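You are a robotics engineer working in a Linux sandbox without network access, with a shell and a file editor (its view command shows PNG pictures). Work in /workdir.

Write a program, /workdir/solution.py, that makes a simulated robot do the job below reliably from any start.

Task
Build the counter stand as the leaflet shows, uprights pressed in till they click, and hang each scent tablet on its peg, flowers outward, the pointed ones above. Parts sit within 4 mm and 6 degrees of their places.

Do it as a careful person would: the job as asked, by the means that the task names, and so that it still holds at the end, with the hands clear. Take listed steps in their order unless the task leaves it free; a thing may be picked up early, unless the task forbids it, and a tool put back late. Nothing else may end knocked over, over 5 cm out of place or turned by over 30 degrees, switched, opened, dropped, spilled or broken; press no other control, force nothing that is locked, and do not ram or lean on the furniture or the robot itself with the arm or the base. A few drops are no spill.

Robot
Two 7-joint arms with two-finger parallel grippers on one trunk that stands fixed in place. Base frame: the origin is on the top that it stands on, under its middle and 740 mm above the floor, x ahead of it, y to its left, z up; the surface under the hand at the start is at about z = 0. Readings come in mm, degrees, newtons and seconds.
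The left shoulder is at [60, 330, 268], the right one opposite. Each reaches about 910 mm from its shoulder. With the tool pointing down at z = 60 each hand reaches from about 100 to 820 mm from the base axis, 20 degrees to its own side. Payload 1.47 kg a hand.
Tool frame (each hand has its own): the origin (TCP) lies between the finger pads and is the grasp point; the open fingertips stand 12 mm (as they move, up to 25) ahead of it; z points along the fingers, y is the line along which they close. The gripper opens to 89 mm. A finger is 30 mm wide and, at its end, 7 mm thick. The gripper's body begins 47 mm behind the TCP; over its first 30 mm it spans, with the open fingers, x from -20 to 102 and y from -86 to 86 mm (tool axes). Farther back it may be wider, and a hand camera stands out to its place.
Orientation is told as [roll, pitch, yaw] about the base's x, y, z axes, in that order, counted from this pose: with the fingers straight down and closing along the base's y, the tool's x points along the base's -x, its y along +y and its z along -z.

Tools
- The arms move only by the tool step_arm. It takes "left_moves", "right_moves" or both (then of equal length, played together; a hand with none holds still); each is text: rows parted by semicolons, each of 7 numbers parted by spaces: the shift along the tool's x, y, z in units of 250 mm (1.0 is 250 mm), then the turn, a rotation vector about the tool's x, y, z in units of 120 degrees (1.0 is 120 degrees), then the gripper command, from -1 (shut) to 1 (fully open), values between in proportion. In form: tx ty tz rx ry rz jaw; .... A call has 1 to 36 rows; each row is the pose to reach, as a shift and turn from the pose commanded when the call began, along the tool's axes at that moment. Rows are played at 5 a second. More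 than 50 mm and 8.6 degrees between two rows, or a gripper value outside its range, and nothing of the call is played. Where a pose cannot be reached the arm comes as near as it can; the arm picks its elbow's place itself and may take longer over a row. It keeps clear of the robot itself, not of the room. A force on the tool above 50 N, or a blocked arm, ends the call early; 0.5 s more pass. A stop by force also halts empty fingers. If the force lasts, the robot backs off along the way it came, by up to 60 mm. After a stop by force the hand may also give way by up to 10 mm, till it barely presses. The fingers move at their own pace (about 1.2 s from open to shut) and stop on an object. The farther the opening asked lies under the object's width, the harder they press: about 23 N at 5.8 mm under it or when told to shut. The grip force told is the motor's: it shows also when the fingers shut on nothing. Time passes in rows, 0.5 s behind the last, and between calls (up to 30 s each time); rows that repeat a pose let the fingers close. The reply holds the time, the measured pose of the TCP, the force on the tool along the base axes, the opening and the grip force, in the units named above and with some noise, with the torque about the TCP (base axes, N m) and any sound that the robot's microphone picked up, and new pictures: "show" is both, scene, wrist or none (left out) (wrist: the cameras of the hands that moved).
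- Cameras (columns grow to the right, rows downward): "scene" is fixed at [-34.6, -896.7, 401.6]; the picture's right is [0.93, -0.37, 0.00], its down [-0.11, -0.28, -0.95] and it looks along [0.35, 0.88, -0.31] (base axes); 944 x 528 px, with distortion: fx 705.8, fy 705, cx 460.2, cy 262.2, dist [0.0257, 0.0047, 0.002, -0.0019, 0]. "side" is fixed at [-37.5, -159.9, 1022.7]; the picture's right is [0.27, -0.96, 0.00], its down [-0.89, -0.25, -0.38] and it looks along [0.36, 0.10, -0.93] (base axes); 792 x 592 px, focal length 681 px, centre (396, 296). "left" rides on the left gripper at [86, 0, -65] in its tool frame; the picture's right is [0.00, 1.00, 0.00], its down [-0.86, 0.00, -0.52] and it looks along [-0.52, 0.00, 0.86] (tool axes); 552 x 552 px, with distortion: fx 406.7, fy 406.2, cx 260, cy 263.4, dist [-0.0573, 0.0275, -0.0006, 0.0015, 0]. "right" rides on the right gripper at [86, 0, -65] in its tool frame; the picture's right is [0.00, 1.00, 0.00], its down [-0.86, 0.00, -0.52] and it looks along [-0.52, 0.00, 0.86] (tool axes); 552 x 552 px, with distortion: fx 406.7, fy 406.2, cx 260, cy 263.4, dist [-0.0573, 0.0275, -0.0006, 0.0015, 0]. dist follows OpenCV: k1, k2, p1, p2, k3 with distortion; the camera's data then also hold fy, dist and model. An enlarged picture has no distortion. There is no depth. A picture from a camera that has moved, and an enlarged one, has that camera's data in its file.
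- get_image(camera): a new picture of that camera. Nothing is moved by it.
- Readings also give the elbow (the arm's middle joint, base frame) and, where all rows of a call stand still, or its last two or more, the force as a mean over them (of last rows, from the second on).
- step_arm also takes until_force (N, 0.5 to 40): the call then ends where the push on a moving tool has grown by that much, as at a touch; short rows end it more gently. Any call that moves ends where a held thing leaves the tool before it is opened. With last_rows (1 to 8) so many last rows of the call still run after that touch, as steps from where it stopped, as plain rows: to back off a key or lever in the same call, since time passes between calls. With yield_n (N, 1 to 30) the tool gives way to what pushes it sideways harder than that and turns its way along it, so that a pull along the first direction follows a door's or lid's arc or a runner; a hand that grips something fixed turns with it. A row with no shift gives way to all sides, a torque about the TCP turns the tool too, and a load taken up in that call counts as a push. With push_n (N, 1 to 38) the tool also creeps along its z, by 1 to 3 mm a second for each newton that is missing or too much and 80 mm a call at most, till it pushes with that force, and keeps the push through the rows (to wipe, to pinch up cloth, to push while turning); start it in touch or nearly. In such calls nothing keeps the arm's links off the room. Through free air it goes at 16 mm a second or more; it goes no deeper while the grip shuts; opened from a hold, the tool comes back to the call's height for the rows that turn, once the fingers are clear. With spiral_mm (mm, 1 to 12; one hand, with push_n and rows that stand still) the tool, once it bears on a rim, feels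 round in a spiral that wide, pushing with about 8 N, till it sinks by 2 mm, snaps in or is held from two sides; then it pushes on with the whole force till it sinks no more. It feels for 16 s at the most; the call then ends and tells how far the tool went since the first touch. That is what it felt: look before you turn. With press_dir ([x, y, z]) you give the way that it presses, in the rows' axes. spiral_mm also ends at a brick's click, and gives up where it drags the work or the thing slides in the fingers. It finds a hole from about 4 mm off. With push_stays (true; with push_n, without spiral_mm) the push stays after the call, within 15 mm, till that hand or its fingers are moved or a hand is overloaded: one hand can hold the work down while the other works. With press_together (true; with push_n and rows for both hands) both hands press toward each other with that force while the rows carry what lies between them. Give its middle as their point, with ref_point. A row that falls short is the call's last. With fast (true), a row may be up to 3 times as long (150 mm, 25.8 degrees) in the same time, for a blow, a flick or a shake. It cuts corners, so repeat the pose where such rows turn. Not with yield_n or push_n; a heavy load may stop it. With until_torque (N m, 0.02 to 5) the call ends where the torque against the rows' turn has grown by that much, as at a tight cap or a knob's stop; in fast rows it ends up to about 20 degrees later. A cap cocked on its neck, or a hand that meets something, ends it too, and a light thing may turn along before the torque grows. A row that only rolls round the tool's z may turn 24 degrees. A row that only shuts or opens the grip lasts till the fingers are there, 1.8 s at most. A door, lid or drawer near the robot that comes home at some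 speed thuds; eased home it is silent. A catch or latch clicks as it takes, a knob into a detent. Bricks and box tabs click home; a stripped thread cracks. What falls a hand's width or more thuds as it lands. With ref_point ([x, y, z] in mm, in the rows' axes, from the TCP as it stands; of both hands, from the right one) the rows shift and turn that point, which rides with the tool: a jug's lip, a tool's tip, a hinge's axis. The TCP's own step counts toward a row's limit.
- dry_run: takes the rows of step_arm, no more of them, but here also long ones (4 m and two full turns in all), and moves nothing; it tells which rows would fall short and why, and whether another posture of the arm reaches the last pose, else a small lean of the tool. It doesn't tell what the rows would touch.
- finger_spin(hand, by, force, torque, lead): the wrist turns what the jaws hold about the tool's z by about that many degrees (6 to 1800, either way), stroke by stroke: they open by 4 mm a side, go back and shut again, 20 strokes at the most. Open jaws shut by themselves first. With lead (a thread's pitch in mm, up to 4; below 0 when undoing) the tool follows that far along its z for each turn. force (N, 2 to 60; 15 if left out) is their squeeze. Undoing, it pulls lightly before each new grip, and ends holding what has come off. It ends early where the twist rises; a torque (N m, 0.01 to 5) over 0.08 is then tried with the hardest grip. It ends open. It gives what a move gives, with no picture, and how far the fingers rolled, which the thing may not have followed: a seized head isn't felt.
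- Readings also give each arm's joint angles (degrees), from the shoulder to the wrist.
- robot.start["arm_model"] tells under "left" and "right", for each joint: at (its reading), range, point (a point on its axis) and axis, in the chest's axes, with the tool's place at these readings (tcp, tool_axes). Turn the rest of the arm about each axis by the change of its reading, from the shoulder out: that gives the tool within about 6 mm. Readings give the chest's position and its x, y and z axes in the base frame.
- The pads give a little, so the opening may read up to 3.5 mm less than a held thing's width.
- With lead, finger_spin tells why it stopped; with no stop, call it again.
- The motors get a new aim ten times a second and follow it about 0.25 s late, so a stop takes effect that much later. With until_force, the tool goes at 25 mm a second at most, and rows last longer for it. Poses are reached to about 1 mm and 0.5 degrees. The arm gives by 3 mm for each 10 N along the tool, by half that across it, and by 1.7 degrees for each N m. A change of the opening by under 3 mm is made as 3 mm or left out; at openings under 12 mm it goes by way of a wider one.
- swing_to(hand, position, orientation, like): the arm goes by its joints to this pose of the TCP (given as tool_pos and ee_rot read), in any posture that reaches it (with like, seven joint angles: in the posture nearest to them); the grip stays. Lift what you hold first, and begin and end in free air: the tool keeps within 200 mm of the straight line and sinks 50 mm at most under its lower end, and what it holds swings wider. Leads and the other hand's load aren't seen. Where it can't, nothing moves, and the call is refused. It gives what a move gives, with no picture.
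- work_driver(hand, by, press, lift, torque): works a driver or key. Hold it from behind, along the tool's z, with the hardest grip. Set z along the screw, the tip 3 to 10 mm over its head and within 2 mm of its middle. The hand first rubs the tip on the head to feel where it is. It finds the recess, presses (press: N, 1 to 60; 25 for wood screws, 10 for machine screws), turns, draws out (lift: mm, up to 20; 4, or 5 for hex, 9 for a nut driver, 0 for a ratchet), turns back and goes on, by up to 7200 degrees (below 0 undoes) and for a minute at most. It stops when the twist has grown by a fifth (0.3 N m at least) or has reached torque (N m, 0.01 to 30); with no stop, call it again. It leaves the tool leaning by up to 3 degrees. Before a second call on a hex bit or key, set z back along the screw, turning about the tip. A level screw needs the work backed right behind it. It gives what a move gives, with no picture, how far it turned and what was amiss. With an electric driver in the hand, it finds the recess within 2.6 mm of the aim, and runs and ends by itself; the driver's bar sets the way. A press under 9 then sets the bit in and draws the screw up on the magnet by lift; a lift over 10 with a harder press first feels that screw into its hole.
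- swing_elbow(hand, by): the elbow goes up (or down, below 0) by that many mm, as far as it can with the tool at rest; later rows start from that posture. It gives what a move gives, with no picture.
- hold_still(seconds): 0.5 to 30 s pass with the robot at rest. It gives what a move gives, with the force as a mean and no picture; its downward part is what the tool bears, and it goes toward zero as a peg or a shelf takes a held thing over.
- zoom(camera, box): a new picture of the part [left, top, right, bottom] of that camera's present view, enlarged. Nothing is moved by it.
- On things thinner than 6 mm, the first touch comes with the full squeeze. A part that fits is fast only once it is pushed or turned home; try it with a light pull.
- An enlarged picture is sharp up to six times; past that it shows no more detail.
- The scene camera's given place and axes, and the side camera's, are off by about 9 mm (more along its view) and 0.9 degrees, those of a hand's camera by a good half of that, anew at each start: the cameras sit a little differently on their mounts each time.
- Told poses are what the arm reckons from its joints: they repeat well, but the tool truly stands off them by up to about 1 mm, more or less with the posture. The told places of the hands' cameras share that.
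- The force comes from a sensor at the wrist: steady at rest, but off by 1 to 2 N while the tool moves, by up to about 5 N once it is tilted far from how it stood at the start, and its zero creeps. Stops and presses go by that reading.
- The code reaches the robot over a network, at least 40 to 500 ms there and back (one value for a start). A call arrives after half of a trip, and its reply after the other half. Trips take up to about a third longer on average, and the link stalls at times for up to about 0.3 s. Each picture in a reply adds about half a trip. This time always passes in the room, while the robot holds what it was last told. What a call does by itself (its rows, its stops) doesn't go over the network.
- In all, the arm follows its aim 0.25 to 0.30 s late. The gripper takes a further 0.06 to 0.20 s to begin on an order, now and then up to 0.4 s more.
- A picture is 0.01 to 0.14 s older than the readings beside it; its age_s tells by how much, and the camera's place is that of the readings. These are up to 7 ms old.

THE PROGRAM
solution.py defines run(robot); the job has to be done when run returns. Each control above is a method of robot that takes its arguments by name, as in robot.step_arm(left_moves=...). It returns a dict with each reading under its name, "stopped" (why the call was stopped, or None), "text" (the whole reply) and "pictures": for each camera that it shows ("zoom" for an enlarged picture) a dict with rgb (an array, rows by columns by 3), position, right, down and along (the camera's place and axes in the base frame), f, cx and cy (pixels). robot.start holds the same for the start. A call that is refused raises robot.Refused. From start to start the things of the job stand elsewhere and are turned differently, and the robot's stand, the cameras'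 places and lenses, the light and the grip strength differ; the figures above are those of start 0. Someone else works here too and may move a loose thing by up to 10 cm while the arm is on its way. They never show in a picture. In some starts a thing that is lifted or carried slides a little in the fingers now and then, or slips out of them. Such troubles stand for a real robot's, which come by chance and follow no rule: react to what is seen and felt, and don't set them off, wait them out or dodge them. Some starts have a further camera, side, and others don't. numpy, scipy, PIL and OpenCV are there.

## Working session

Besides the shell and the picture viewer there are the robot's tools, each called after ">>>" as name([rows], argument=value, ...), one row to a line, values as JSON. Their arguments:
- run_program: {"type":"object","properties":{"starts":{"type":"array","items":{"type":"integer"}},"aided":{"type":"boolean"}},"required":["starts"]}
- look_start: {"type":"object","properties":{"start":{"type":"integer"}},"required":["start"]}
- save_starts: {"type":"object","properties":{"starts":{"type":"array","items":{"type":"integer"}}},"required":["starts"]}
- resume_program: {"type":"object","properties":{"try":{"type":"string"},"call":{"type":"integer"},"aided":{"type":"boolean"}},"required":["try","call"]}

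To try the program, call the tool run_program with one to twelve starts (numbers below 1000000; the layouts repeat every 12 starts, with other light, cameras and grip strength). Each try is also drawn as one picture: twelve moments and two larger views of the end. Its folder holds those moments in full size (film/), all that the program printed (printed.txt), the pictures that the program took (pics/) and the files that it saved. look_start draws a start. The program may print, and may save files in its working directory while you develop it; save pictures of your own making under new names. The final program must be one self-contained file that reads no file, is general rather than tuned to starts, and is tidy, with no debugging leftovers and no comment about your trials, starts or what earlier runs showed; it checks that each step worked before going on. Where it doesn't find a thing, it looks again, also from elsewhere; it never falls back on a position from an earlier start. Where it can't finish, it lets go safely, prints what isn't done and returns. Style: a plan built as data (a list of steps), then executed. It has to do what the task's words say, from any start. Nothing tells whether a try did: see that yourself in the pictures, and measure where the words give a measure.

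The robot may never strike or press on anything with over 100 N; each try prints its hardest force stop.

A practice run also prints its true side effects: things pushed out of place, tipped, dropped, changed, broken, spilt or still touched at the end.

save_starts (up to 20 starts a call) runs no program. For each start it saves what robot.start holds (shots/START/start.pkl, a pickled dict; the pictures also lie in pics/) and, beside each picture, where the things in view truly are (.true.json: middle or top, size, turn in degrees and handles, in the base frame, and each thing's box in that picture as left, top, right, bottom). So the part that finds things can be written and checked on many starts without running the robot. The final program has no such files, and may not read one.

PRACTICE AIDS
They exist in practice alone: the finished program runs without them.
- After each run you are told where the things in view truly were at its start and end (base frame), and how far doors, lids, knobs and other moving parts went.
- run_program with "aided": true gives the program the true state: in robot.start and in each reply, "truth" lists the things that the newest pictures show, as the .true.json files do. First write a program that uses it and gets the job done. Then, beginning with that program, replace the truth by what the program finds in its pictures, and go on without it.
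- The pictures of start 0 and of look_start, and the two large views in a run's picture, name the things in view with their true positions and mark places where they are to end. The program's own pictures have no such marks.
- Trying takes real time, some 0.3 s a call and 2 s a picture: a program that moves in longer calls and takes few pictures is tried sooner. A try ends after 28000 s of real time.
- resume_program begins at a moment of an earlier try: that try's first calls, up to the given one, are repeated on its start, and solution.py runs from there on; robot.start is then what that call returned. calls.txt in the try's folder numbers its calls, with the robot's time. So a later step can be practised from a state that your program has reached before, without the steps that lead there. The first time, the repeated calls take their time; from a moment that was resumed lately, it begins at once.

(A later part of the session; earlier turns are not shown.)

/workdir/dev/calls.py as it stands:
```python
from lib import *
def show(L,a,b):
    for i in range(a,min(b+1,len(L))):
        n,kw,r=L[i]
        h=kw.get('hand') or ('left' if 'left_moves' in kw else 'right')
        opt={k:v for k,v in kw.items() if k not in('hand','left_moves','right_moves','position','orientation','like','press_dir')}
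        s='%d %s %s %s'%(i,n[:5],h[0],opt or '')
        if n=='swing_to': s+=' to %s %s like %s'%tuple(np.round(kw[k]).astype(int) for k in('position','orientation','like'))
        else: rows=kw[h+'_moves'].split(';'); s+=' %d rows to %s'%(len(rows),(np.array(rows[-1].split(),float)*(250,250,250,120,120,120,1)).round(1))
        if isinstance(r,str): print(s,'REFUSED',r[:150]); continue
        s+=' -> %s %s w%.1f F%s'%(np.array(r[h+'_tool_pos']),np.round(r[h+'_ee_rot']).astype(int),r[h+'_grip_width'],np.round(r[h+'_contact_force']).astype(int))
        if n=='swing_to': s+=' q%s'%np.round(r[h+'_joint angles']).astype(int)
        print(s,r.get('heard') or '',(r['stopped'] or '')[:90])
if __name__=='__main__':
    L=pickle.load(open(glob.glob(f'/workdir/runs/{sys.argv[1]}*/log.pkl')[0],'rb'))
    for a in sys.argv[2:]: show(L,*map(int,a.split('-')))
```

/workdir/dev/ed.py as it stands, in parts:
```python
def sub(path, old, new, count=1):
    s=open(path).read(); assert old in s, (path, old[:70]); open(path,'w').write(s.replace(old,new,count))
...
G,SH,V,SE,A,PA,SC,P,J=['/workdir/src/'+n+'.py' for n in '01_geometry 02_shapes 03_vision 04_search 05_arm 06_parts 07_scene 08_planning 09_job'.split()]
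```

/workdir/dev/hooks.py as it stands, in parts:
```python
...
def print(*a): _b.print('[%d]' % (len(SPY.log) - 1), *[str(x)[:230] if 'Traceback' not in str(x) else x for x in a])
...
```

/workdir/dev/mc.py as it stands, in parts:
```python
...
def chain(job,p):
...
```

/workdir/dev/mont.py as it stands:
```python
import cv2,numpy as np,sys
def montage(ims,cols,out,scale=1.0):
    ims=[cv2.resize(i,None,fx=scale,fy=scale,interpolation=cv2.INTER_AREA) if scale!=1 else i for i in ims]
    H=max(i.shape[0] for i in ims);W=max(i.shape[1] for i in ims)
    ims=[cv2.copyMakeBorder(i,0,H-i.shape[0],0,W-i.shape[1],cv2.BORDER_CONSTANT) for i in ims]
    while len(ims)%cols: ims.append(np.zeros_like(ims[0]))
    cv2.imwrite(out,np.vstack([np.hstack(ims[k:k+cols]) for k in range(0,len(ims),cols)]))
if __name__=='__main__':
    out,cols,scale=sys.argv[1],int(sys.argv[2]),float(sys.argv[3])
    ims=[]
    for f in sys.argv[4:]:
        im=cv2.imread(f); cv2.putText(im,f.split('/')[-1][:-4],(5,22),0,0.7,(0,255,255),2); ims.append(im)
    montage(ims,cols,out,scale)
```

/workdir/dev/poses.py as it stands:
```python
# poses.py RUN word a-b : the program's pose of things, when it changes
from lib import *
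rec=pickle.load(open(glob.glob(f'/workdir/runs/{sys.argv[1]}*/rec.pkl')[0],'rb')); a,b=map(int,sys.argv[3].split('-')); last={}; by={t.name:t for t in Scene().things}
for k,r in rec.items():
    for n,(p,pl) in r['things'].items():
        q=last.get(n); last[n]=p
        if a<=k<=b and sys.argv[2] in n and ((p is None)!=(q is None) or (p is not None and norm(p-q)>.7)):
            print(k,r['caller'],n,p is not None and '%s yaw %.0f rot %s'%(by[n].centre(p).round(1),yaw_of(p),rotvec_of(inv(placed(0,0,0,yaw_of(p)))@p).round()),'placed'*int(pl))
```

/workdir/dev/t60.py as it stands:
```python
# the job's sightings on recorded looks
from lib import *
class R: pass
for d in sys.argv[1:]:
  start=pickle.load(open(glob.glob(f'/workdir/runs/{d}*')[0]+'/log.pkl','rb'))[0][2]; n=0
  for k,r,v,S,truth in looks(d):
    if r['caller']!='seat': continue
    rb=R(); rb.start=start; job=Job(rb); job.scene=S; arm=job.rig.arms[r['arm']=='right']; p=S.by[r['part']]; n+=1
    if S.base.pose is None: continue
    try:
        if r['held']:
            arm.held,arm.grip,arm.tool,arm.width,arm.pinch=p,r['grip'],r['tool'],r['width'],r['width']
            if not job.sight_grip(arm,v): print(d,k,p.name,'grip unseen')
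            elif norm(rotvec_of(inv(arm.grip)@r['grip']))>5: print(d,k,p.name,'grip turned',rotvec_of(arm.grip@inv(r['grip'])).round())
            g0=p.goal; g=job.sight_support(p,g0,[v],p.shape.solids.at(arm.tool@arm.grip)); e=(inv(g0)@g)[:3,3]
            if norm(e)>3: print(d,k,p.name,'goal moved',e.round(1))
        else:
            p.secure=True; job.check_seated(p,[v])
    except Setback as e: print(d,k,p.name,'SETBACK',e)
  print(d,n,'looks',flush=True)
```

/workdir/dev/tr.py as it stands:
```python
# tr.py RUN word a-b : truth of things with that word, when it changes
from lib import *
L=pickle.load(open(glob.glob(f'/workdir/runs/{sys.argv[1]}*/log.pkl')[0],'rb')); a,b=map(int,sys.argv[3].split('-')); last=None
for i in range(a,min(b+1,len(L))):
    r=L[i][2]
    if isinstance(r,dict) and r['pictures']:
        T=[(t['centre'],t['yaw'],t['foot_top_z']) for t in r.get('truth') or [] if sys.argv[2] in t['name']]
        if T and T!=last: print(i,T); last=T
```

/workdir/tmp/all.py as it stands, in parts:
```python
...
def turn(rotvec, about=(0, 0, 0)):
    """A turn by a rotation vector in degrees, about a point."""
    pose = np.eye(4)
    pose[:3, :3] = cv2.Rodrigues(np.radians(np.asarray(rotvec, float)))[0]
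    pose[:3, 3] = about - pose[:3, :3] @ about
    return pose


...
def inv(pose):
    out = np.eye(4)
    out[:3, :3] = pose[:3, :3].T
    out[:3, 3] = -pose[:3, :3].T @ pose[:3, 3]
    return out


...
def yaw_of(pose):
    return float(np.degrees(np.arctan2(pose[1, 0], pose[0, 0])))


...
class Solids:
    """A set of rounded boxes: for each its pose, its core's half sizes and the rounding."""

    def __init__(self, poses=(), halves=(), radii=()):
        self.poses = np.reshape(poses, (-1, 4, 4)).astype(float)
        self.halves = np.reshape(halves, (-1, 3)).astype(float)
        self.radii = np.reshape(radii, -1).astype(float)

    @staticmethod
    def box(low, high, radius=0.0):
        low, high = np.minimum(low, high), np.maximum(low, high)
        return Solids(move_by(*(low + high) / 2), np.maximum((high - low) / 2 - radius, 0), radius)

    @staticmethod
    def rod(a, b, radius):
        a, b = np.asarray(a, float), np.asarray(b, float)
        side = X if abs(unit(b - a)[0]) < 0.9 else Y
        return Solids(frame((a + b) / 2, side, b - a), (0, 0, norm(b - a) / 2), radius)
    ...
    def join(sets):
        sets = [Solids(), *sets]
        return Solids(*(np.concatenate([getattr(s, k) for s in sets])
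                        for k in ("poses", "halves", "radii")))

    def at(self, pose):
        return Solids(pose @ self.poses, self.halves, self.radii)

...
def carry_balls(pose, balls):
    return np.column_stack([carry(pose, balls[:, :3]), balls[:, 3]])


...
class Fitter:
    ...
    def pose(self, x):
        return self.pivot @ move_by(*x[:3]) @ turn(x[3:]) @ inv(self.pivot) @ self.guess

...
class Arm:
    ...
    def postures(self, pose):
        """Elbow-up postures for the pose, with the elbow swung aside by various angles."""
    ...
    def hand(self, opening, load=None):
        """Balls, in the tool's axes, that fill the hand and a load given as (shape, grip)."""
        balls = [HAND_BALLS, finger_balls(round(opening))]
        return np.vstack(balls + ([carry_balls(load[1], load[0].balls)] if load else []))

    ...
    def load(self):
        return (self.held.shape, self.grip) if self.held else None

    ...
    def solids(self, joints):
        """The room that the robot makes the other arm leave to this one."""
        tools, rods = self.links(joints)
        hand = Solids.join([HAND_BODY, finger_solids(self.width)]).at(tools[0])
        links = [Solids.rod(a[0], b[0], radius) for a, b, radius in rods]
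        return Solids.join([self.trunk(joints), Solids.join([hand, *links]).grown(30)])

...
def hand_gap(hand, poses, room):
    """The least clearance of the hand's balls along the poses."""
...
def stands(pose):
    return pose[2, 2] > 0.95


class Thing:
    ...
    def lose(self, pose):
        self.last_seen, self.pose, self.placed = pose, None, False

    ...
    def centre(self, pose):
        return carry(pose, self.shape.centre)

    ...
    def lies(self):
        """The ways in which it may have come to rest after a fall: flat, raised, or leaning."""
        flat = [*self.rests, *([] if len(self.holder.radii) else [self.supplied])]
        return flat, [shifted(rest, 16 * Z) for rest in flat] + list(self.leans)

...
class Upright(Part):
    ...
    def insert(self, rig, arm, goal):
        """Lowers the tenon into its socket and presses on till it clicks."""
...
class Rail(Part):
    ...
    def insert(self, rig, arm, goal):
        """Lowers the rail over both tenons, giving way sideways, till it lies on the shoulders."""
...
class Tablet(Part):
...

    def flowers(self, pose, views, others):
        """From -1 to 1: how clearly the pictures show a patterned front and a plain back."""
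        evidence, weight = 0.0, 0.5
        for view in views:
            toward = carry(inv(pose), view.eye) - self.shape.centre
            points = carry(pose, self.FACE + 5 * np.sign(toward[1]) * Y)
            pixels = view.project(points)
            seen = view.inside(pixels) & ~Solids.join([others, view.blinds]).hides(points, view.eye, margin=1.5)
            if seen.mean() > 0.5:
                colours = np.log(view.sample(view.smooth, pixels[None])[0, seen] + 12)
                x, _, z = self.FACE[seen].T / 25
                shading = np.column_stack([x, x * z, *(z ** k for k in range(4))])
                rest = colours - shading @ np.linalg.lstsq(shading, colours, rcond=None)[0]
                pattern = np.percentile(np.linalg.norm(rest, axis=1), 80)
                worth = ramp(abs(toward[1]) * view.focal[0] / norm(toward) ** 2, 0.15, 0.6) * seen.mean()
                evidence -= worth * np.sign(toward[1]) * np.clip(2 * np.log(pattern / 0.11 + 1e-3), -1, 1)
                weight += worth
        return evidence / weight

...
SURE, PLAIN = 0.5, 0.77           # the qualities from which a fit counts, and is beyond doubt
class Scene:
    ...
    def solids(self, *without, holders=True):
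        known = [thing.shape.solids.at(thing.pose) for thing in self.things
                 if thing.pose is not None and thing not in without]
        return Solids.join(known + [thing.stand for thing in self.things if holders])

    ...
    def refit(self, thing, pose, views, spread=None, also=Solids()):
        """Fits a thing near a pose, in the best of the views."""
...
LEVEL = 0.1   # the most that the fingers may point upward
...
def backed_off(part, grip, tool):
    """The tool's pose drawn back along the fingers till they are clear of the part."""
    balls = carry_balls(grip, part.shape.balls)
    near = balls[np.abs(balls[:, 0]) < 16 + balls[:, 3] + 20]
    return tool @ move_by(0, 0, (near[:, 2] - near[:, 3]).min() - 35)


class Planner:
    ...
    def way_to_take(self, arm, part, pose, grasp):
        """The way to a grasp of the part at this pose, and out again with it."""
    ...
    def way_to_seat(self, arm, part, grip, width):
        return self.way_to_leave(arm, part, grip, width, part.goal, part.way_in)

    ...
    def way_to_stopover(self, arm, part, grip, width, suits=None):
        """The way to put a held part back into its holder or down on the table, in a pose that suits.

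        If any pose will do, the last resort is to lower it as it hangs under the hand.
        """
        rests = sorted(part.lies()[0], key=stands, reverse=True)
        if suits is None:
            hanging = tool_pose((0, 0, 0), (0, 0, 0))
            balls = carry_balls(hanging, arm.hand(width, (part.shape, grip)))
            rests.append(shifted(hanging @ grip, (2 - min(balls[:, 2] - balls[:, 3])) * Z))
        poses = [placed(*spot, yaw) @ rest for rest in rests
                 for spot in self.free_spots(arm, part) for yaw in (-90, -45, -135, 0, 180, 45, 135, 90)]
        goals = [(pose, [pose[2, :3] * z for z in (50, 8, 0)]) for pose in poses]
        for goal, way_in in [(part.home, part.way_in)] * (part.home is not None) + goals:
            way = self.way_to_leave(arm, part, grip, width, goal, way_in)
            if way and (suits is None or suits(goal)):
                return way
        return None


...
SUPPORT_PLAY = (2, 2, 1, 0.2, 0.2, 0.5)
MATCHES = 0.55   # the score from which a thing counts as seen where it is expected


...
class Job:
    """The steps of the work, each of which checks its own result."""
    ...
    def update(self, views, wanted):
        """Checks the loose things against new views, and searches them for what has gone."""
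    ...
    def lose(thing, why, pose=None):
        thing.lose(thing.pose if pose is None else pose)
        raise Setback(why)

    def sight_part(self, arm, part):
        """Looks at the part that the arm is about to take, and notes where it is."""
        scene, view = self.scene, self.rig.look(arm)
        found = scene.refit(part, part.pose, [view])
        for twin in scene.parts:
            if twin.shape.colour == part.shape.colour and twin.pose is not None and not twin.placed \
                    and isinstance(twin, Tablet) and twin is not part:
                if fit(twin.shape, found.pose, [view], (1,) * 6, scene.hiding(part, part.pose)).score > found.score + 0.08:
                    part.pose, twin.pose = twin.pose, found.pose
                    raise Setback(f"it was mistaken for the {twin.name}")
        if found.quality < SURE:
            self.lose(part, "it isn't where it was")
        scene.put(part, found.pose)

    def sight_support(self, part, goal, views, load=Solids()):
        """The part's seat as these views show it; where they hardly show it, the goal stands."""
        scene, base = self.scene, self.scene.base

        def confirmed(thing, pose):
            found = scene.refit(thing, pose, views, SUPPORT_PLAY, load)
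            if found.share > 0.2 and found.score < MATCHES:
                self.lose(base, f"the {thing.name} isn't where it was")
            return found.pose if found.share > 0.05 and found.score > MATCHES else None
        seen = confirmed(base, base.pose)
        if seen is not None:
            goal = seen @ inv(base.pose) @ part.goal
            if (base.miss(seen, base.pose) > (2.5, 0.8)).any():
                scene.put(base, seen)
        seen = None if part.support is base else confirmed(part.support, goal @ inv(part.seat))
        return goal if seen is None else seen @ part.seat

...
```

```bash
cd /workdir && export OMP_NUM_THREADS=1 && cat > dev/st.py <<'E'
"""dev: a Job restored from a saved state"""
from lib import *
class R: pass
def restore(d,call):
    d=glob.glob(f'/workdir/runs/{d}*')[0]; st=pickle.load(open(d+'/states.pkl','rb'))[call]; L=pickle.load(open(d+'/log.pkl','rb'))
    rb=R(); rb.start={**L[0][2],**{k:v for k,v in L[call][2].items() if k!='arm_model'}}; job=Job(rb); S=job.scene; S.by=by={t.name:t for t in S.things}
    S.surveyed,S.base.back=st['surveyed'],st['back']
    for n,v in st['things'].items(): vars(by[n]).update(v,stand=Solids(*v['stand']))
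    for a in job.rig.arms:
        v=dict(st['arms'][a.name]); vars(a.lens).update(v.pop('lens')); vars(a).update(v,held=by.get(v['held']))
    return job,S
E
cat > dev/t70.py <<'E'
from st import *
job,S=restore('023_start142',320); p=S.by['purple pointed tablet']; p.pose=p.last_seen; pl=job.planner
print(p.pose.round(2), p.centre(p.pose))
for t in S.things:
    if t.pose is not None and t is not p: print(t.name,t.pose[:3,3].round(),round(yaw_of(t.pose)), 'gap %.0f'%Solids.join([t.shape.solids.at(t.pose),t.stand]).gap(carry_balls(p.pose,p.shape.balls)))
for arm in job.rig.arms:
  for i,g in enumerate(p.grasps):
    tool=p.pose@g.tool
    if tool[2,2]>LEVEL: continue
    room=pl.room(arm,p); grip=inv(g.tool)
    gap=hand_gap(arm.hand(g.opening),[backed_off(p,grip,tool),tool],Solids.join([room,p.shape.solids.at(p.pose)]))
    if gap<0: continue
    w=pl.way_to_take(arm,p,p.pose,g)
    print(arm.name,i,'appr',g.tool[:3,2].round(2),'x',g.tool[:3,0].round(2),'gap %.1f'%gap,'postures',len(arm.postures(tool)),'way',w is not None, 'seat', w and pl.way_to_seat(arm,p,grip,g.width) is not None)
E
python3 dev/t70.py
```

```text
[[ -0.15   0.01  -0.99 252.12]
 [ -0.99  -0.     0.15 260.38]
 [ -0.     1.     0.01   4.48]
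 [  0.     0.     0.     1.  ]] [221.46 264.95   4.7 ]
base [366.  72.   0.] -91 gap 40
leaflet [549. -91.  -0.] -84 gap 40
left tall upright [410. 209.   8.] -91 gap 40
right tall upright [406. -66.   8.] -91 gap 40
left short upright [356. 210.   8.] -91 gap 40
right short upright [352. -66.   8.] -91 gap 40
plain rail [354.  72. 102.] -91 gap 40
slotted rail [408.  71. 186.] -91 gap 40
pink arched tablet [337. 165.  59.] -91 gap 40
yellow arched tablet [336. 103.  59.] -91 gap 40
blue arched tablet [335.  42.  59.] -91 gap 40
green arched tablet [334. -20.  59.] -91 gap 40
green pointed tablet [ 320. -208.    6.] -77 gap 40
pink pointed tablet [ 201. -164.    6.] -78 gap 40
yellow pointed tablet [ 254. -152.    6.] -77 gap 40
header sign [328. 349.   5.] -78 gap 40
left 46 appr [ 0.   -0.67 -0.74] x [ 0.    0.74 -0.67] gap 3.9 postures 0 way False seat None
left 48 appr [ 0.   -0.81 -0.59] x [ 0.    0.59 -0.81] gap 4.2 postures 0 way False seat None
left 49 appr [ 0.   -0.81 -0.59] x [-0.   -0.59  0.81] gap 4.2 postures 0 way False seat None
left 50 appr [ 0.   -0.94 -0.34] x [ 0.    0.34 -0.94] gap 4.0 postures 0 way False seat None
left 51 appr [ 0.   -0.94 -0.34] x [-0.   -0.34  0.94] gap 4.0 postures 0 way False seat None
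left 52 appr [ 0. -1.  0.] x [ 0.  0. -1.] gap 3.0 postures 0 way False seat None
left 53 appr [ 0. -1.  0.] x [-0.  0.  1.] gap 3.0 postures 0 way False seat None
left 54 appr [ 0.   -0.94  0.34] x [ 0.   -0.34 -0.94] gap 3.8 postures 5 way True seat False
left 55 appr [ 0.   -0.94  0.34] x [0.   0.34 0.94] gap 3.8 postures 3 way True seat False
left 58 appr [ 0. -1.  0.] x [ 1.  0. -0.] gap 4.5 postures 0 way False seat None
left 59 appr [ 0. -1.  0.] x [-1. -0.  0.] gap 4.5 postures 0 way False seat None
left 60 appr [-0.42 -0.91  0.  ] x [ 0.91 -0.42  0.  ] gap 5.3 postures 4 way True seat False
left 61 appr [-0.42 -0.91  0.  ] x [-0.91  0.42 -0.  ] gap 5.3 postures 2 way True seat False
left 62 appr [ 0.42 -0.91  0.  ] x [ 0.91  0.42 -0.  ] gap 5.4 postures 0 way False seat None
left 63 appr [ 0.42 -0.91  0.  ] x [-0.91 -0.42  0.  ] gap 5.4 postures 0 way False seat None
right 52 appr [ 0. -1.  0.] x [ 0.  0. -1.] gap 3.0 postures 9 way True seat False
right 54 appr [ 0.   -0.94  0.34] x [ 0.   -0.34 -0.94] gap 3.8 postures 9 way True seat False
right 55 appr [ 0.   -0.94  0.34] x [0.   0.34 0.94] gap 3.8 postures 9 way True seat False
right 58 appr [ 0. -1.  0.] x [ 1.  0. -0.] gap 4.5 postures 7 way True seat False
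right 59 appr [ 0. -1.  0.] x [-1. -0.  0.] gap 4.5 postures 9 way True seat False
right 60 appr [-0.42 -0.91  0.  ] x [ 0.91 -0.42  0.  ] gap 5.3 postures 9 way True seat False
right 61 appr [-0.42 -0.91  0.  ] x [-0.91  0.42 -0.  ] gap 5.3 postures 9 way True seat False
right 62 appr [ 0.42 -0.91  0.  ] x [ 0.91  0.42 -0.  ] gap 1.1 postures 0 way False seat None
right 63 appr [ 0.42 -0.91  0.  ] x [-0.91 -0.42  0.  ] gap 1.1 postures 0 way False seat None
```

```bash
cd /workdir && export OMP_NUM_THREADS=1 && cat dev/ed.py && cat dev/t29.py | head -30 && python3 - <<'E'
import sys; sys.path.insert(0,'dev')
from ed import *
sub(PA,'''    @staticmethod
    def short_of(arm, goal):''','''    def stopovers(self):
        """The ways in which it can be set down, the best first."""
        return sorted(self.lies()[0], key=stands, reverse=True)

    @staticmethod
    def short_of(arm, goal):''')
sub(PA,'''    def flowers(self, pose, views, others):''','''    def stopovers(self):
        rests = super().stopovers()
        return rests + [rest @ turn(180 * Z) for rest in rests if not stands(rest)]

    def flowers(self, pose, views, others):''')
sub(P,'''        rests = sorted(part.lies()[0], key=stands, reverse=True)
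''','''        rests = part.stopovers()
''')
E
cat > dev/t71.py <<'E'
from st import *
from mc import chain
job,S=restore('023_start142',320); p=S.by['purple pointed tablet']; p.pose=p.last_seen; t=time.process_time()
print(chain(job,p),time.process_time()-t)
E
python3 dev/t71.py
```

```text
def sub(path, old, new, count=1):
    s=open(path).read(); assert old in s, (path, old[:70]); open(path,'w').write(s.replace(old,new,count))
def cut(path, a, b, new):
    s=open(path).read(); i=s.index(a); j=s.index(b,i) if b else len(s); open(path,'w').write(s[:i]+new+s[j:])
G,SH,V,SE,A,PA,SC,P,J=['/workdir/src/'+n+'.py' for n in '01_geometry 02_shapes 03_vision 04_search 05_arm 06_parts 07_scene 08_planning 09_job'.split()]
from t16 import *
def setup(d):
    L=load_run(d); _,truth=pickle.load(open(glob.glob(f'/workdir/runs/{d}*/tags.pkl')[0],'rb'))
    r=R(); r.start=L[0][2]; job=Job(r); S=job.scene=job.planner.scene=true_scene(truth)
    S.leaflet.pose=pickle.load(open('tmp/leaflets.pkl','rb'))[d]
    for arm in job.rig.arms:
        arm.joints=np.array(PARKED,float); arm.resting=True
    return job,S
if __name__=='__main__':
  for d in SURVEYS:
    job,S=setup(d); sg=S.parts[-1]; tabs=S.parts[6:14]
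    print(d,'sign',sg.pose[:2,3].round(),round(yaw_of(sg.pose)),'r',round(norm(sg.pose[:2,3]-(60,330))),'base',S.base.pose[:2,3].round(),round(yaw_of(S.base.pose)),'rack yaw',round(yaw_of(tabs[0].pose)),'r',[round(norm(t.pose[:2,3]-(60,-330))) for t in tabs])
['r59', 'lie', 'r49', 'up', 'r1', 'ok'] 46.796375541
```

```bash
cd /workdir && export OMP_NUM_THREADS=1 && (nohup python3 dev/mc.py t 1000 120 > tmp/mc_t.txt 2>&1 &) ; python3 dev/t60.py 023_start137 023_start141 023_start140 | cut -c1-200; cat dev/t40.py; python3 dev/poses.py 023_start138 sign 440-475 | cut -c1-200;  python3 dev/tr.py 023_start138 sign 1-475 | cut -c1-200
```

```text
023_start137 367 green arched tablet SETBACK the plain rail isn't where it was
023_start137 45 looks
023_start141 261 green arched tablet SETBACK the plain rail isn't where it was
023_start141 45 looks
023_start140 47 looks
# t40.py RUN:call ...   overlays of the fits of a look
from lib import *
ims=[]
for a in sys.argv[1:]:
  d,k=a.split(':')
  for k,r,v,S,truth in looks(d,[int(k)]):
    part=S.by[r['part']] if r['part'] else None; fs=[]; load=Solids()
    if r['held']:
        part=S.by[r['held']]
        for sp in GRIP_PLAYS:
            f=fit(part.shape,v.tool@r['grip'],[v],sp,S.solids(holders=False),v.tool)
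            e=inv(v.tool)@f.pose; print(k,'grip score %.2f tint %.2f share %.2f'%(f.score,f.tint,f.share),(e-r['grip'])[:3,3],rotvec_of(e@inv(r['grip'])))
        fs.append(f); load=part.shape.solids.at(r['tool']@r['grip'])
    elif part and part.pose is not None:
        f=S.refit(part,part.pose,[v]); fs.append(f); print(k,part.name,'score %.2f tint %.2f share %.2f'%(f.score,f.tint,f.share),desc(part.pose),'->',desc(f.pose),part.miss(f.pose,part.pose))
        if truth: t=min(truth,key=lambda t:norm(np.array(t['centre'])-part.centre(f.pose))); print('    truth',t['name'],t['centre'],t['yaw'],t['foot_top_z'])
    if r['caller']=='seat':
        for t in {S.base,part.support}:
            f=S.refit(t,t.pose,[v],SUPPORT_PLAY,load); fs.append(f); print(k,t.name,'score %.2f tint %.2f share %.2f'%(f.score,f.tint,f.share),(f.pose-t.pose)[:3,3],rotvec_of(f.pose@inv(t.pose)))
    im=overlay(v,fs,1); cv2.putText(im,str(k),(5,20),0,.7,(0,0,255),2); ims.append(im)
while len(ims)%3: ims.append(ims[0]*0)
cv2.imwrite('tmp/a.png',np.vstack([np.hstack(ims[i:i+3]) for i in range(0,len(ims),3)]))
452 sight_part header sign [284.7 126.8  30.8] yaw -79 rot [ 1. -0.  0.] 
456 views_of header sign False 
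463 sight_part header sign [285.3 127.5  30.3] yaw 101 rot [-0. -0. -0.] 
465 sight_part header sign [284.9 126.2  30.3] yaw 101 rot [-0. -0. -0.] 
472 seat header sign False 
7 [([285.0, 128.0, 31.0], -79.0, [6.0, 56.0])]
472 [([366.0, -130.0, 375.0], -82.0, [349.0, 401.0])]
475 [([365.0, -131.0, 235.0], -82.0, [210.0, 261.0])]
```

```bash
cd /workdir && export OMP_NUM_THREADS=1 && python3 dev/t40.py 023_start137:367 023_start141:261 023_start138:452 | cut -c1-220; python3 dev/calls.py 023_start139 58-76 | cut -c1-250
```

```text
367 green arched tablet score 0.89 tint 0.96 share 0.93 [346.69 -99.61  59.96] yaw -84.42 tilt 0.05 -> [ 349.25 -101.14   59.7 ] yaw -84.54 tilt 4.46 [0.7  4.51]
    truth arched scent tablet [348.0, -101.0, 89.0] -84.0 [57.0, 121.0]
367 plain rail score 0.40 tint 0.74 share 0.59 [0.45 0.29 0.02] [ 0.03 -0.   -0.1 ]
367 base score 0.93 tint 0.93 share 0.32 [1.23 0.99 0.05] [ 0.01  0.01 -0.08]
261 green arched tablet score 0.91 tint 0.96 share 0.93 [ 349.47 -107.49   59.03] yaw -92.79 tilt 0.21 -> [ 351.61 -108.65   58.7 ] yaw -92.91 tilt 3.26 [0.92 3.27]
    truth arched scent tablet [350.0, -108.0, 89.0] -93.0 [57.0, 120.0]
261 base score 0.93 tint 0.93 share 0.32 [ 0.22 -0.73  0.06] [ 0.  0. -0.]
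261 plain rail score 0.52 tint 0.73 share 0.59 [-0.33 -1.24 -0.37] [ 0.01 -0.02  0.04]
452 header sign score 0.96 tint 0.27 share 0.70 [285.06 126.91   5.76] yaw -79.28 tilt 0.88 -> [285.59 126.33   5.78] yaw -79.42 tilt 0.56 [0.87 0.35]
    truth header sign [285.0, 128.0, 31.0] -79.0 [6.0, 56.0]
58 step_ l {'until_force': 25} 7 rows to [  0.  -0. -35.   0.   0.   0.  -1.] -> [466.2 211.7 197.9] [   0    0 -180] w16.0 F[0 0 0]  
59 step_ l  5 rows to [   0.1   -0.1 -110.     0.     0.     0.    -1. ] -> [464.8 212.6 307.6] [   0    0 -180] w16.0 F[0 0 0]  
60 swing l  to [404 123 329] [  0   0 154] like [ 31 -15   0 116   0  79   5] -> [403.9 122.4 329. ] [  0   0 153] w16.0 F[0 0 0] q[ 30 -15   1 116   0  79   4]  
61 step_ l {'show': 'wrist'} 1 rows to [ 0.  0.  0.  0.  0.  0. -1.] -> [404.3 122.9 328.8] [  0   0 154] w16.0 F[0 0 0]  
62 step_ l  5 rows to [  0.9  -1.2 111.3   0.2   0.4  -0.1  -1. ] -> [405.6 123.  217.8] [  0   0 154] w16.0 F[0 0 0]  
63 step_ l {'until_force': 8.0} 7 rows to [-0.1  0.1 34.   0.   0.   0.  -1. ] -> [406.  123.  183.4] [  0   0 154] w16.0 F[0 0 0]  
64 step_ l {'show': 'wrist'} 1 rows to [ 0.  0.  0.  0.  0.  0. -1.] -> [406.  123.  183.6] [  0   0 154] w16.0 F[0 1 0]  
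65 step_ l {'until_force': 8.0} 1 rows to [-1.1 -0.2  0.4  0.2  0.  -0.1 -1. ] -> [405.1 123.4 183.4] [  0   0 154] w16.0 F[0 0 0]  
66 step_ l {'until_force': 6} 13 rows to [-0.1  0.1 25.   0.   0.   0.  -1. ] -> [405.9 123.6 178.5] [  0   0 154] w16.0 F[0 0 1]  stopped in row 6 (left hand): the force on the tool changed by as much as was asked; the c
67 step_ l {'push_n': 10, 'spiral_mm': 5} 3 rows to [ 0.  0.  0.  0.  0.  0. -1.] -> [409.2 120.5 163.1] [  0   1 154] w16.0 F[-1  1  1]  stopped in row 3 (left hand): it sank and bears again, or is held from two sides; the comm
68 step_ l {'until_force': 26} 16 rows to [-0.3 -0.  15.6  0.   0.   0.  -1. ] -> [413.  118.6 159.3] [  0   2 154] w16.0 F[-3  3 21]  
69 step_ l  1 rows to [  0.2   0.  -11.8   0.    0.    0.   -1. ] -> [411.5 119.7 160. ] [  0   3 154] w16.0 F[ 3 -1  0]  
70 step_ l {'until_force': 36} 22 rows to [-0.4 -0.  21.6  0.   0.   0.  -1. ] -> [413.4 118.5 159.6] [  0   2 154] w16.0 F[-3  2  2]  stopped in row 21 (left hand): the force on the tool changed by as much as was asked; the 
71 step_ l  1 rows to [ 0.   0.  -0.3  0.   0.   0.  -1. ] -> [413.4 118.5 159.6] [  0   2 154] w16.0 F[-3  2  2]  
72 step_ l  2 rows to [ 0.   0.   0.   0.   0.   0.  -0.3] -> [413.9 118.2 160.1] [  0   2 154] w29.6 F[-2  2  3]  
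73 step_ l  14 rows to [   0.     0.  -188.     0.    -0.     0.    -0.3] -> [408.8 121.6 347.8] [  0   2 154] w29.6 F[0 0 0]  
74 step_ l {'show': 'wrist'} 1 rows to [ 0.   0.   0.   0.   0.   0.  -0.3] -> [409.  121.5 347.6] [  0   2 154] w29.6 F[0 0 0]  
75 step_ l  2 rows to [ 0.   0.   0.   0.   0.   0.  -0.2] -> [408.9 121.6 347.6] [  0   2 154] w33.6 F[0 0 0]  
76 swing l  to [404 124 352] [  0   0 166] like [ 31 -15   0 112   0  83  17] -> [404.4 123.9 352.3] [  0   0 166] w33.6 F[0 0 0] q[ 30 -15   1 112   0  82  17]  
```

View /workdir/tmp/a.png

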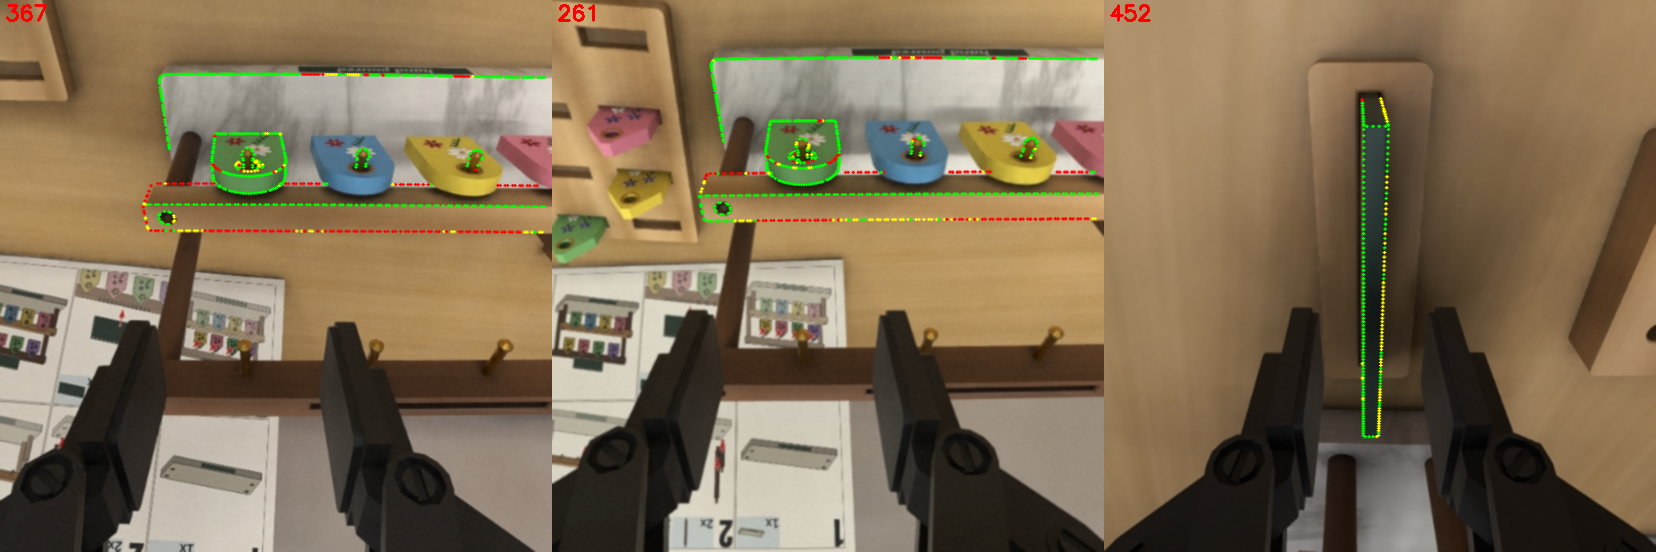

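```bash
cd /workdir && export OMP_NUM_THREADS=1 && python3 - <<'E'
import sys; sys.path.insert(0,'dev')
from ed import *
sub(J,'''        if found.quality < SURE:
            self.lose(part, "it isn't where it was")''','''        if found.quality < SURE and found.score < EXACT:
            self.lose(part, "it isn't where it was")''')
sub(J,'''MATCHES = 0.55   # the score from which a thing counts as seen where it is expected
''','''FAINT, MATCHES, EXACT = 0.3, 0.55, 0.85   # scores of a thing that is seen where it is expected
''')
sub(J,'''        def confirmed(thing, pose):
            found = scene.refit(thing, pose, views, SUPPORT_PLAY, load)
            if found.share > 0.2 and found.score < MATCHES:''','''        def confirmed(thing, pose, least=MATCHES):
            found = scene.refit(thing, pose, views, SUPPORT_PLAY, load)
            if found.share > 0.2 and found.score < least:''')
sub(J,'''        seen = None if part.support is base else confirmed(part.support, goal @ inv(part.seat))
        return goal if seen is None else seen @ part.seat''','''        if part.support is base:
            return goal
        seen = confirmed(part.support, goal @ inv(part.seat), MATCHES if seen is None else FAINT)
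        return goal if seen is None else seen @ part.seat''')
E
python3 dev/calls.py 023_start140 218-238 | cut -c1-200;  python3 dev/poses.py 023_start140 slotted 40-175 | cut -c1-200;  python3 dev/tr.py 023_start140 slotted 1-175 | cut -c1-200; python3 dev/t40.py 023_start140:221 023_start140:224 023_start140:225 | cut -c1-220
```

```text
218 step_ l  2 rows to [ 0.  0.  0.  0.  0.  0. -1.] -> [ 258.6 -168.3   48. ] [  0 -10 -18] w41.6 F[ 0  0 -1]  
219 step_ l {'until_force': 25} 7 rows to [ -6.3   0.  -34.4   0.    0.    0.   -1. ] -> [ 258.9 -168.4   82.6] [  0 -10 -18] w41.6 F[-1  0 -1]  
220 step_ l  5 rows to [ -19.8    0.1 -108.2    0.     0.     0.    -1. ] -> [ 258.7 -168.3  193.5] [  0 -10 -18] w41.6 F[ 0  0 -1]  
221 swing l  to [283 109 213] [  0 -11  -4] like [  50  -37    0  154  -10   56 -129] -> [283.4 109.6 212.6] [  0 -11  -4] w41.6 F[ 0  0 -1] q[  50  -37    0  154  -10   55 -129]  
222 step_ l {'show': 'wrist'} 1 rows to [ 0.  0.  0.  0.  0.  0. -1.] -> [283.5 109.  212.9] [  0 -11  -4] w41.6 F[ 0  0 -1]  
223 step_ l  5 rows to [ 19.5   0.2 108.5  -0.1   0.7   0.2  -1. ] -> [284.6 109.1 102.7] [  0 -10  -4] w41.6 F[ 0  0 -1]  
224 step_ l {'until_force': 8.0} 3 rows to [-14.8   0.    2.7   0.    0.    0.   -1. ] -> [299.9 108.  102.8] [  0 -10  -4] w41.6 F[ 0  0 -1]  
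225 step_ l {'show': 'wrist'} 1 rows to [ 0.  0.  0.  0.  0.  0. -1.] -> [299.6 108.  102.9] [  0 -10  -4] w41.6 F[ 0  0 -1]  
226 step_ l {'until_force': 8.0} 1 rows to [-0.2  0.2  1.   0.1 -0.  -0.2 -1. ] -> [300.2 109.  101.8] [  0 -10  -4] w41.6 F[ 0  0 -1]  
227 step_ l {'until_force': 3.5} 14 rows to [-26.6   0.1   4.8   0.    0.    0.   -1. ] -> [307.9 108.5 101. ] [  0 -10  -4] w41.6 F[0 0 0]  stopped in row 6 (left hand): the force on the tool changed
228 step_ l  6 rows to [ 0.  0.  0.  0.  0.  0. -1.] -> [307.7 108.2 102. ] [  0 -10  -4] w41.6 F[0 0 0]  
229 step_ l  11 rows to [   4.1    0.2 -113.5    0.1   -0.6   -0.2   -1. ] -> [282.7 109.4 213.2] [  0 -11  -4] w41.6 F[ 0  0 -1]  
230 swing l  to [285 109 212] [  0 -10  -4] like [  49  -36    0  154   -9   56 -130] -> [285.4 109.6 212. ] [  0 -10  -4] w41.6 F[ 0  0 -1] q[  50  -36   -1  154  -10   56 -129]  
231 step_ l {'show': 'wrist'} 1 rows to [ 0.  0.  0.  0.  0.  0. -1.] -> [285.3 109.7 211.8] [  0 -10  -4] w41.6 F[ 0  0 -1]  
232 step_ l  5 rows to [ 19.7  -0.7 107.4   0.1  -0.1   0.3  -1. ] -> [284.9 109.5 102. ] [  0 -10  -4] w41.6 F[0 0 0]  
233 step_ l {'until_force': 8.0} 4 rows to [-14.8   0.1   2.7   0.    0.    0.   -1. ] -> [300.7 108.3 102.5] [  0 -10  -4] w41.6 F[ 0  0 -1]  
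234 step_ l {'show': 'wrist'} 1 rows to [ 0.  0.  0.  0.  0.  0. -1.] -> [300.4 108.4 102.5] [  0 -10  -4] w41.6 F[ 0  0 -1]  
235 step_ l {'until_force': 8.0} 1 rows to [ 0.6 -0.1  0.4 -0.1 -0.  -0.1 -1. ] -> [299.9 107.1 102.4] [  0 -10  -4] w41.6 F[ 0  0 -1]  
236 step_ l {'until_force': 3.5} 14 rows to [-26.6   0.2   4.9   0.    0.    0.   -1. ] -> [327.  106.3 102. ] [  0 -10  -4] w41.6 F[-1  1  0]  
237 step_ l {'until_force': 2} 3 rows to [ 0.4 -0.   2.3  0.   0.   0.  -1. ] -> [327.1 105.9 100.3] [  0 -10  -4] w41.6 F[0 0 0]  
238 step_ l  2 rows to [0.  0.  0.  0.  0.  0.  0.1] -> [327.1 105.9 100.3] [  0 -10  -4] w47.7 F[0 0 0]  
44 views_of slotted rail [502.1  64.7  10.7] yaw -88 rot [ 0. -0.  0.] 
163 sight_part slotted rail [504.   63.2  10.9] yaw -88 rot [ 0. -0.  0.] 
167 views_of slotted rail False 
174 sight_part slotted rail [524.3  18.9  11.7] yaw -87 rot [ 0. -0.  0.] 
7 [([489.0, 63.0, 11.0], -88.0, [0.0, 22.0])]
163 [([509.0, 19.0, 11.0], -87.0, [0.0, 22.0])]
225 grip score 0.91 tint 0.71 share 0.78 [ 0.04 -0.02  0.  ] [ 0.02  0.03 -0.06]
225 grip score 0.91 tint 0.71 share 0.78 [ 0.08 -0.03 -0.02] [ 0.01  0.07 -0.16]
225 base score 1.00 tint 0.96 share 0.30 [-0.16 -0.31  0.24] [-0.03 -0.04  0.01]
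225 plain rail score 0.28 tint 0.60 share 0.03 [-0.07  0.58  0.16] [ 0.01  0.   -0.01]
```

```bash
cd /workdir && export OMP_NUM_THREADS=1 && (nohup python3 dev/mc.py t 2000 100 > tmp/mc_t2.txt 2>&1 &) ; sleep 560; wc -l tmp/mc_t.txt tmp/mc_t2.txt; grep -hv " ok " tmp/mc_t.txt tmp/mc_t2.txt | cut -c1-150
```

```text
   96 tmp/mc_t.txt
   52 tmp/mc_t2.txt
  148 total
t 1003 start14 yellow arched tablet [327. -99.  29.] gap 3 NONE 0s
t 1004 start20 pink arched tablet [335.  66.  29.] gap 3 NONE 0s
t 1007 start15 pink arched tablet [391.  39.  29.] gap 3 NONE 0s
t 1008 start16 yellow arched tablet [395. -43.  29.] gap 3 NONE 0s
t 1009 start20 pink arched tablet [ 380. -128.    5.] gap 5 NONE 0s
t 1010 start20 pink arched tablet [361.  89.  29.] gap 3 NONE 0s
t 1015 start18 blue arched tablet [ 330. -200.   29.] gap 3 NONE 0s
t 1016 start19 yellow arched tablet [347.  28.  29.] gap 3 NONE 0s
t 1018 start22 purple pointed tablet [323. -26.  29.] gap 3 NONE 0s
t 1021 start13 blue arched tablet [224.  24.  29.] gap 3 NONE 0s
t 1022 start22 pink arched tablet [404. 126.  29.] gap 3 NONE 0s
t 1023 start14 blue arched tablet [ 360. -125.   29.] gap 3 NONE 0s
t 1028 start18 pink pointed tablet [ 294. -212.   29.] gap 3 NONE 0s
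t 1029 start18 pink pointed tablet [ 361. -155.   29.] gap 3 NONE 0s
t 1036 start16 blue arched tablet [ 404. -114.   29.] gap 3 NONE 0s
t 1037 start16 blue arched tablet [ 360. -117.   29.] gap 3 NONE 0s
t 1038 start17 blue arched tablet [365. -88.  29.] gap 3 NONE 0s
t 1041 start22 yellow pointed tablet [367.  97.  29.] gap 3 NONE 0s
t 1042 start21 blue arched tablet [422. -32.  29.] gap 3 NONE 0s
t 1043 start20 yellow arched tablet [321.   6.  29.] gap 3 NONE 0s
t 1044 start14 pink arched tablet [350.  19.  29.] gap 3 NONE 0s
t 1045 start20 pink pointed tablet [357.  20.  29.] gap 3 NONE 0s
t 1046 start15 pink arched tablet [391. -78.  29.] gap 3 NONE 0s
t 1047 start12 purple pointed tablet [ 312. -103.   29.] gap 3 NONE 0s
t 1049 start23 blue arched tablet [334.  11.  29.] gap 3 NONE 0s
t 1050 start16 green arched tablet [ 319. -203.    5.] gap 4 NONE 0s
t 1051 start12 pink pointed tablet [ 326. -118.   29.] gap 3 NONE 0s
t 1052 start19 blue arched tablet [377. -89.  29.] gap 3 NONE 0s
t 1053 start14 pink pointed tablet [ 296. -204.    5.] gap 3 NONE 0s
t 1054 start14 pink arched tablet [355.   7.  29.] gap 3 NONE 0s
t 1056 start20 yellow pointed tablet [ 364. -123.    5.] gap 7 NONE 0s
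t 1057 start22 green arched tablet [273. -78.   5.] gap 3 NONE 0s
t 1061 start23 purple pointed tablet [383.  30.  29.] gap 3 NONE 0s
t 1063 start17 yellow pointed tablet [413. -96.  29.] gap 3 NONE 0s
t 1066 start23 green arched tablet [358.  28.  29.] gap 3 NONE 0s
t 1067 start15 yellow pointed tablet [428. -83.  29.] gap 3 NONE 0s
t 1068 start15 pink pointed tablet [ 412. -116.   29.] gap 3 NONE 0s
t 1069 start18 yellow pointed tablet [ 339. -198.   29.] gap 3 NONE 0s
t 1070 start12 yellow arched tablet [364. -55.  29.] gap 3 NONE 0s
t 1071 start20 yellow arched tablet [378. 112.  29.] gap 3 NONE 0s
t 1072 start21 purple pointed tablet [364. -68.  29.] gap 3 NONE 0s
t 1075 start22 pink pointed tablet [385.  33.  29.] gap 3 NONE 0s
t 1079 start12 yellow pointed tablet [ 319. -213.   29.] gap 0 NONE 0s
t 1080 start19 yellow pointed tablet [371. -82.  29.] gap 3 NONE 0s
t 1082 start19 green pointed tablet [ 376. -217.    5.] gap 19 NONE 0s
t 1087 start17 green arched tablet [ 392. -100.   29.] gap 3 NONE 0s
t 1090 start14 green pointed tablet [325. -62.  29.] gap 3 NONE 0s
t 1092 start23 pink arched tablet [365.  37.  29.] gap 3 NONE 0s
t 1093 start22 green pointed tablet [353.  70.  29.] gap 3 NONE 0s
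t 1094 start20 green pointed tablet [380.  -0.  29.] gap 3 NONE 0s
t 2000 start13 purple pointed tablet [319. 139.  29.] gap 3 NONE 0s
t 2001 start15 green arched tablet [365. -81.  29.] gap 3 NONE 0s
t 2002 start22 yellow pointed tablet [282. -67.   5.] gap 1 NONE 0s
t 2003 start21 blue arched tablet [391.  23.  29.] gap 3 NONE 0s
t 2005 start14 green pointed tablet [ 379. -128.   29.] gap 3 NONE 0s
t 2007 start16 pink pointed tablet [329. -98.  29.] gap 3 NONE 0s
t 2010 start21 yellow arched tablet [ 359. -110.   29.] gap 3 NONE 0s
t 2011 start20 green pointed tablet [398. 125.  29.] gap 3 NONE 0s
t 2013 start17 blue arched tablet [370. -10.  29.] gap 3 NONE 0s
t 2014 start16 yellow pointed tablet [409. -76.  29.] gap 3 NONE 0s
t 2015 start21 purple pointed tablet [369.  68.  29.] gap 3 NONE 0s
t 2021 start21 pink pointed tablet [363.  -6.  29.] gap 3 NONE 0s
t 2025 start17 yellow pointed tablet [ 314. -198.    5.] gap 3 NONE 0s
t 2027 start19 pink arched tablet [343. -25.  29.] gap 3 NONE 0s
t 2028 start18 green arched tablet [ 309. -179.   29.] gap 3 NONE 0s
t 2032 start16 purple pointed tablet [391.  22.  29.] gap 3 NONE 0s
t 2035 start14 yellow arched tablet [347. -87.  29.] gap 3 NONE 0s
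t 2038 start23 green pointed tablet [495. 103.   5.] gap 16 NONE 0s
t 2041 start18 purple pointed tablet [ 287. -125.   29.] gap 3 NONE 0s
t 2047 start14 green arched tablet [ 334. -110.   29.] gap 3 NONE 0s
t 2048 start22 pink pointed tablet [408. 103.  29.] gap 3 NONE 0s
t 2049 start12 blue arched tablet [355. -52.  29.] gap 3 NONE 0s
t 2050 start16 pink pointed tablet [373. -64.  29.] gap 3 NONE 0s
t 2051 start18 purple pointed tablet [ 292. -139.   29.] gap 3 NONE 0s
```

```bash
cd /workdir && export OMP_NUM_THREADS=1 && pkill -f mc.py; cat dev/slips.py; python3 dev/slips.py 017 020 023 | cut -c1-230; grep -h "slipped" runs/0*/printed.txt | wc -l;  grep  "slipped" runs/0*/printed.txt | cut -c1-120
```

```text
from lib import *
for d in sorted(glob.glob('/workdir/runs/0*')):
    if not any(a in d for a in sys.argv[1:]) or not os.path.exists(d+'/log.pkl') or 'slipped' not in open(d+'/printed.txt').read(): continue
    L=pickle.load(open(d+'/log.pkl','rb')); grasp=None; n=0
    for i,(name,kw,r) in enumerate(L):
        if not i or isinstance(r,str): continue
        h=kw.get('hand') or ('left' if 'left_moves' in kw else 'right')
        if kw.get('until_force')==25: grasp=(i,L[i-1][2]['time_s'],np.array(L[i-1][2][h+'_tool_pos'])); n+=1
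        if 'held thing left' in (r['stopped'] or ''):
            p=np.array(r[h+'_tool_pos']); print(d[14:],i,'grasp no',n,'call +%d'%(i-grasp[0]),'%.1fs'%(r['time_s']-grasp[1]),'from',grasp[2].round(),'at',p.round(),name,r.get('heard'))
            word=[l for l in open(d+'/printed.txt') if l.startswith('[%d]'%(i+1)) and 'slipped' in l]; word=word[0].split(' has')[0].split()[-2:] if word else []
            for j in range(i+1,min(i+9,len(L))):
                T=[t for t in (L[j][2].get('truth') or []) if word and all(w in t['name'] for w in word)] if isinstance(L[j][2],dict) else []
                if T: print('     ',j,[(t['centre'],t['yaw'],t['foot_top_z']) for t in sorted(T,key=lambda t:norm((np.array(t['centre'])-p)[:2]))[:2]]); break
017_start122 84 grasp no 2 call +2 6.5s from [437. 181. 163.] at [449. -37. 337.] swing_to thud, thud
      85 [([495.0, -145.0, 8.0], -171.0, [-1.0, 18.0]), ([393.0, 117.0, 107.0], -117.0, [8.0, 206.0])]
017_start122 184 grasp no 7 call +1 4.0s from [526. 196.  30.] at [526. 196. 152.] step_arm None
      185 [([542.0, 192.0, 11.0], 80.0, [0.0, 22.0])]
017_start124 145 grasp no 5 call +2 4.8s from [269. -26.  29.] at [269. -26. 174.] swing_to thud
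      146 [([254.0, -23.0, 11.0], -91.0, [0.0, 22.0])]
017_start124 162 grasp no 6 call +0 2.3s from [268. -23.  30.] at [268. -22.  65.] step_arm None
      163 [([254.0, -22.0, 11.0], -91.0, [0.0, 22.0])]
017_start125 434 grasp no 19 call +1 3.9s from [ 271. -276.   48.] at [ 272. -276.  192.] step_arm None
      435 [([245.0, -300.0, 23.0], -82.0, [18.0, 28.0]), ([397.0, -33.0, 173.0], -84.0, [142.0, 205.0])]
017_start125 478 grasp no 21 call +3 9.4s from [545. 178.  52.] at [510.  92. 193.] step_arm None
      479 [([512.0, 25.0, 22.0], 91.0, [-14.0, 57.0]), ([383.0, 90.0, 173.0], -84.0, [142.0, 205.0])]
020_start135 338 grasp no 14 call +1 3.6s from [ 353. -284.   48.] at [ 354. -283.  192.] step_arm None
      339 [([330.0, -262.0, 23.0], -99.0, [18.0, 28.0]), ([437.0, -50.0, 174.0], -96.0, [142.0, 205.0])]
023_start136 335 grasp no 14 call +1 4.4s from [ 352. -264.   48.] at [ 352. -264.  192.] step_arm None
      336 [([324.0, -240.0, 23.0], -102.0, [18.0, 28.0]), ([405.0, -66.0, 173.0], -100.0, [142.0, 205.0])]
023_start137 211 grasp no 8 call +0 2.2s from [199. 150.  41.] at [199. 149.  75.] step_arm None
      212 [([250.0, 154.0, 5.0], -84.0, [0.0, 10.0]), ([174.0, -283.0, 37.0], -85.0, [6.0, 68.0])]
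023_start142 312 grasp no 13 call +1 4.1s from [231. 270.  41.] at [230. 270. 141.] step_arm None
      313 [([221.0, 265.0, 5.0], -99.0, [0.0, 10.0]), ([254.0, -152.0, 37.0], -78.0, [6.0, 68.0])]
023_start143 303 grasp no 12 call +1 3.3s from [ 297. -204.   47.] at [ 298. -202.  136.] step_arm None
      304 [([309.0, -206.0, 42.0], -93.0, [6.0, 78.0]), ([260.0, -133.0, 37.0], -94.0, [6.0, 68.0])]
14
runs/011_start96/printed.txt:[153] the plain rail has slipped from the fingers
runs/016_start114/printed.txt:[869] the pink arched tablet has slipped from the fingers
runs/016_start114/printed.txt:[983] the yellow arched tablet has slipped from the fingers
runs/017_start122/printed.txt:[85] the right tall upright has slipped from the fingers
runs/017_start122/printed.txt:[185] the slotted rail has slipped from the fingers
runs/017_start124/printed.txt:[146] the plain rail has slipped from the fingers
runs/017_start124/printed.txt:[163] the plain rail has slipped from the fingers
runs/017_start125/printed.txt:[435] the yellow pointed tablet has slipped from the fingers
runs/017_start125/printed.txt:[479] the yellow pointed tablet has slipped from the fingers
runs/020_start135/printed.txt:[339] the yellow pointed tablet has slipped from the fingers
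runs/023_start136/printed.txt:[336] the yellow pointed tablet has slipped from the fingers
runs/023_start137/printed.txt:[212] the pink arched tablet has slipped from the fingers
runs/023_start142/printed.txt:[313] the purple pointed tablet has slipped from the fingers
runs/023_start143/printed.txt:[304] the green pointed tablet has slipped from the fingers
```

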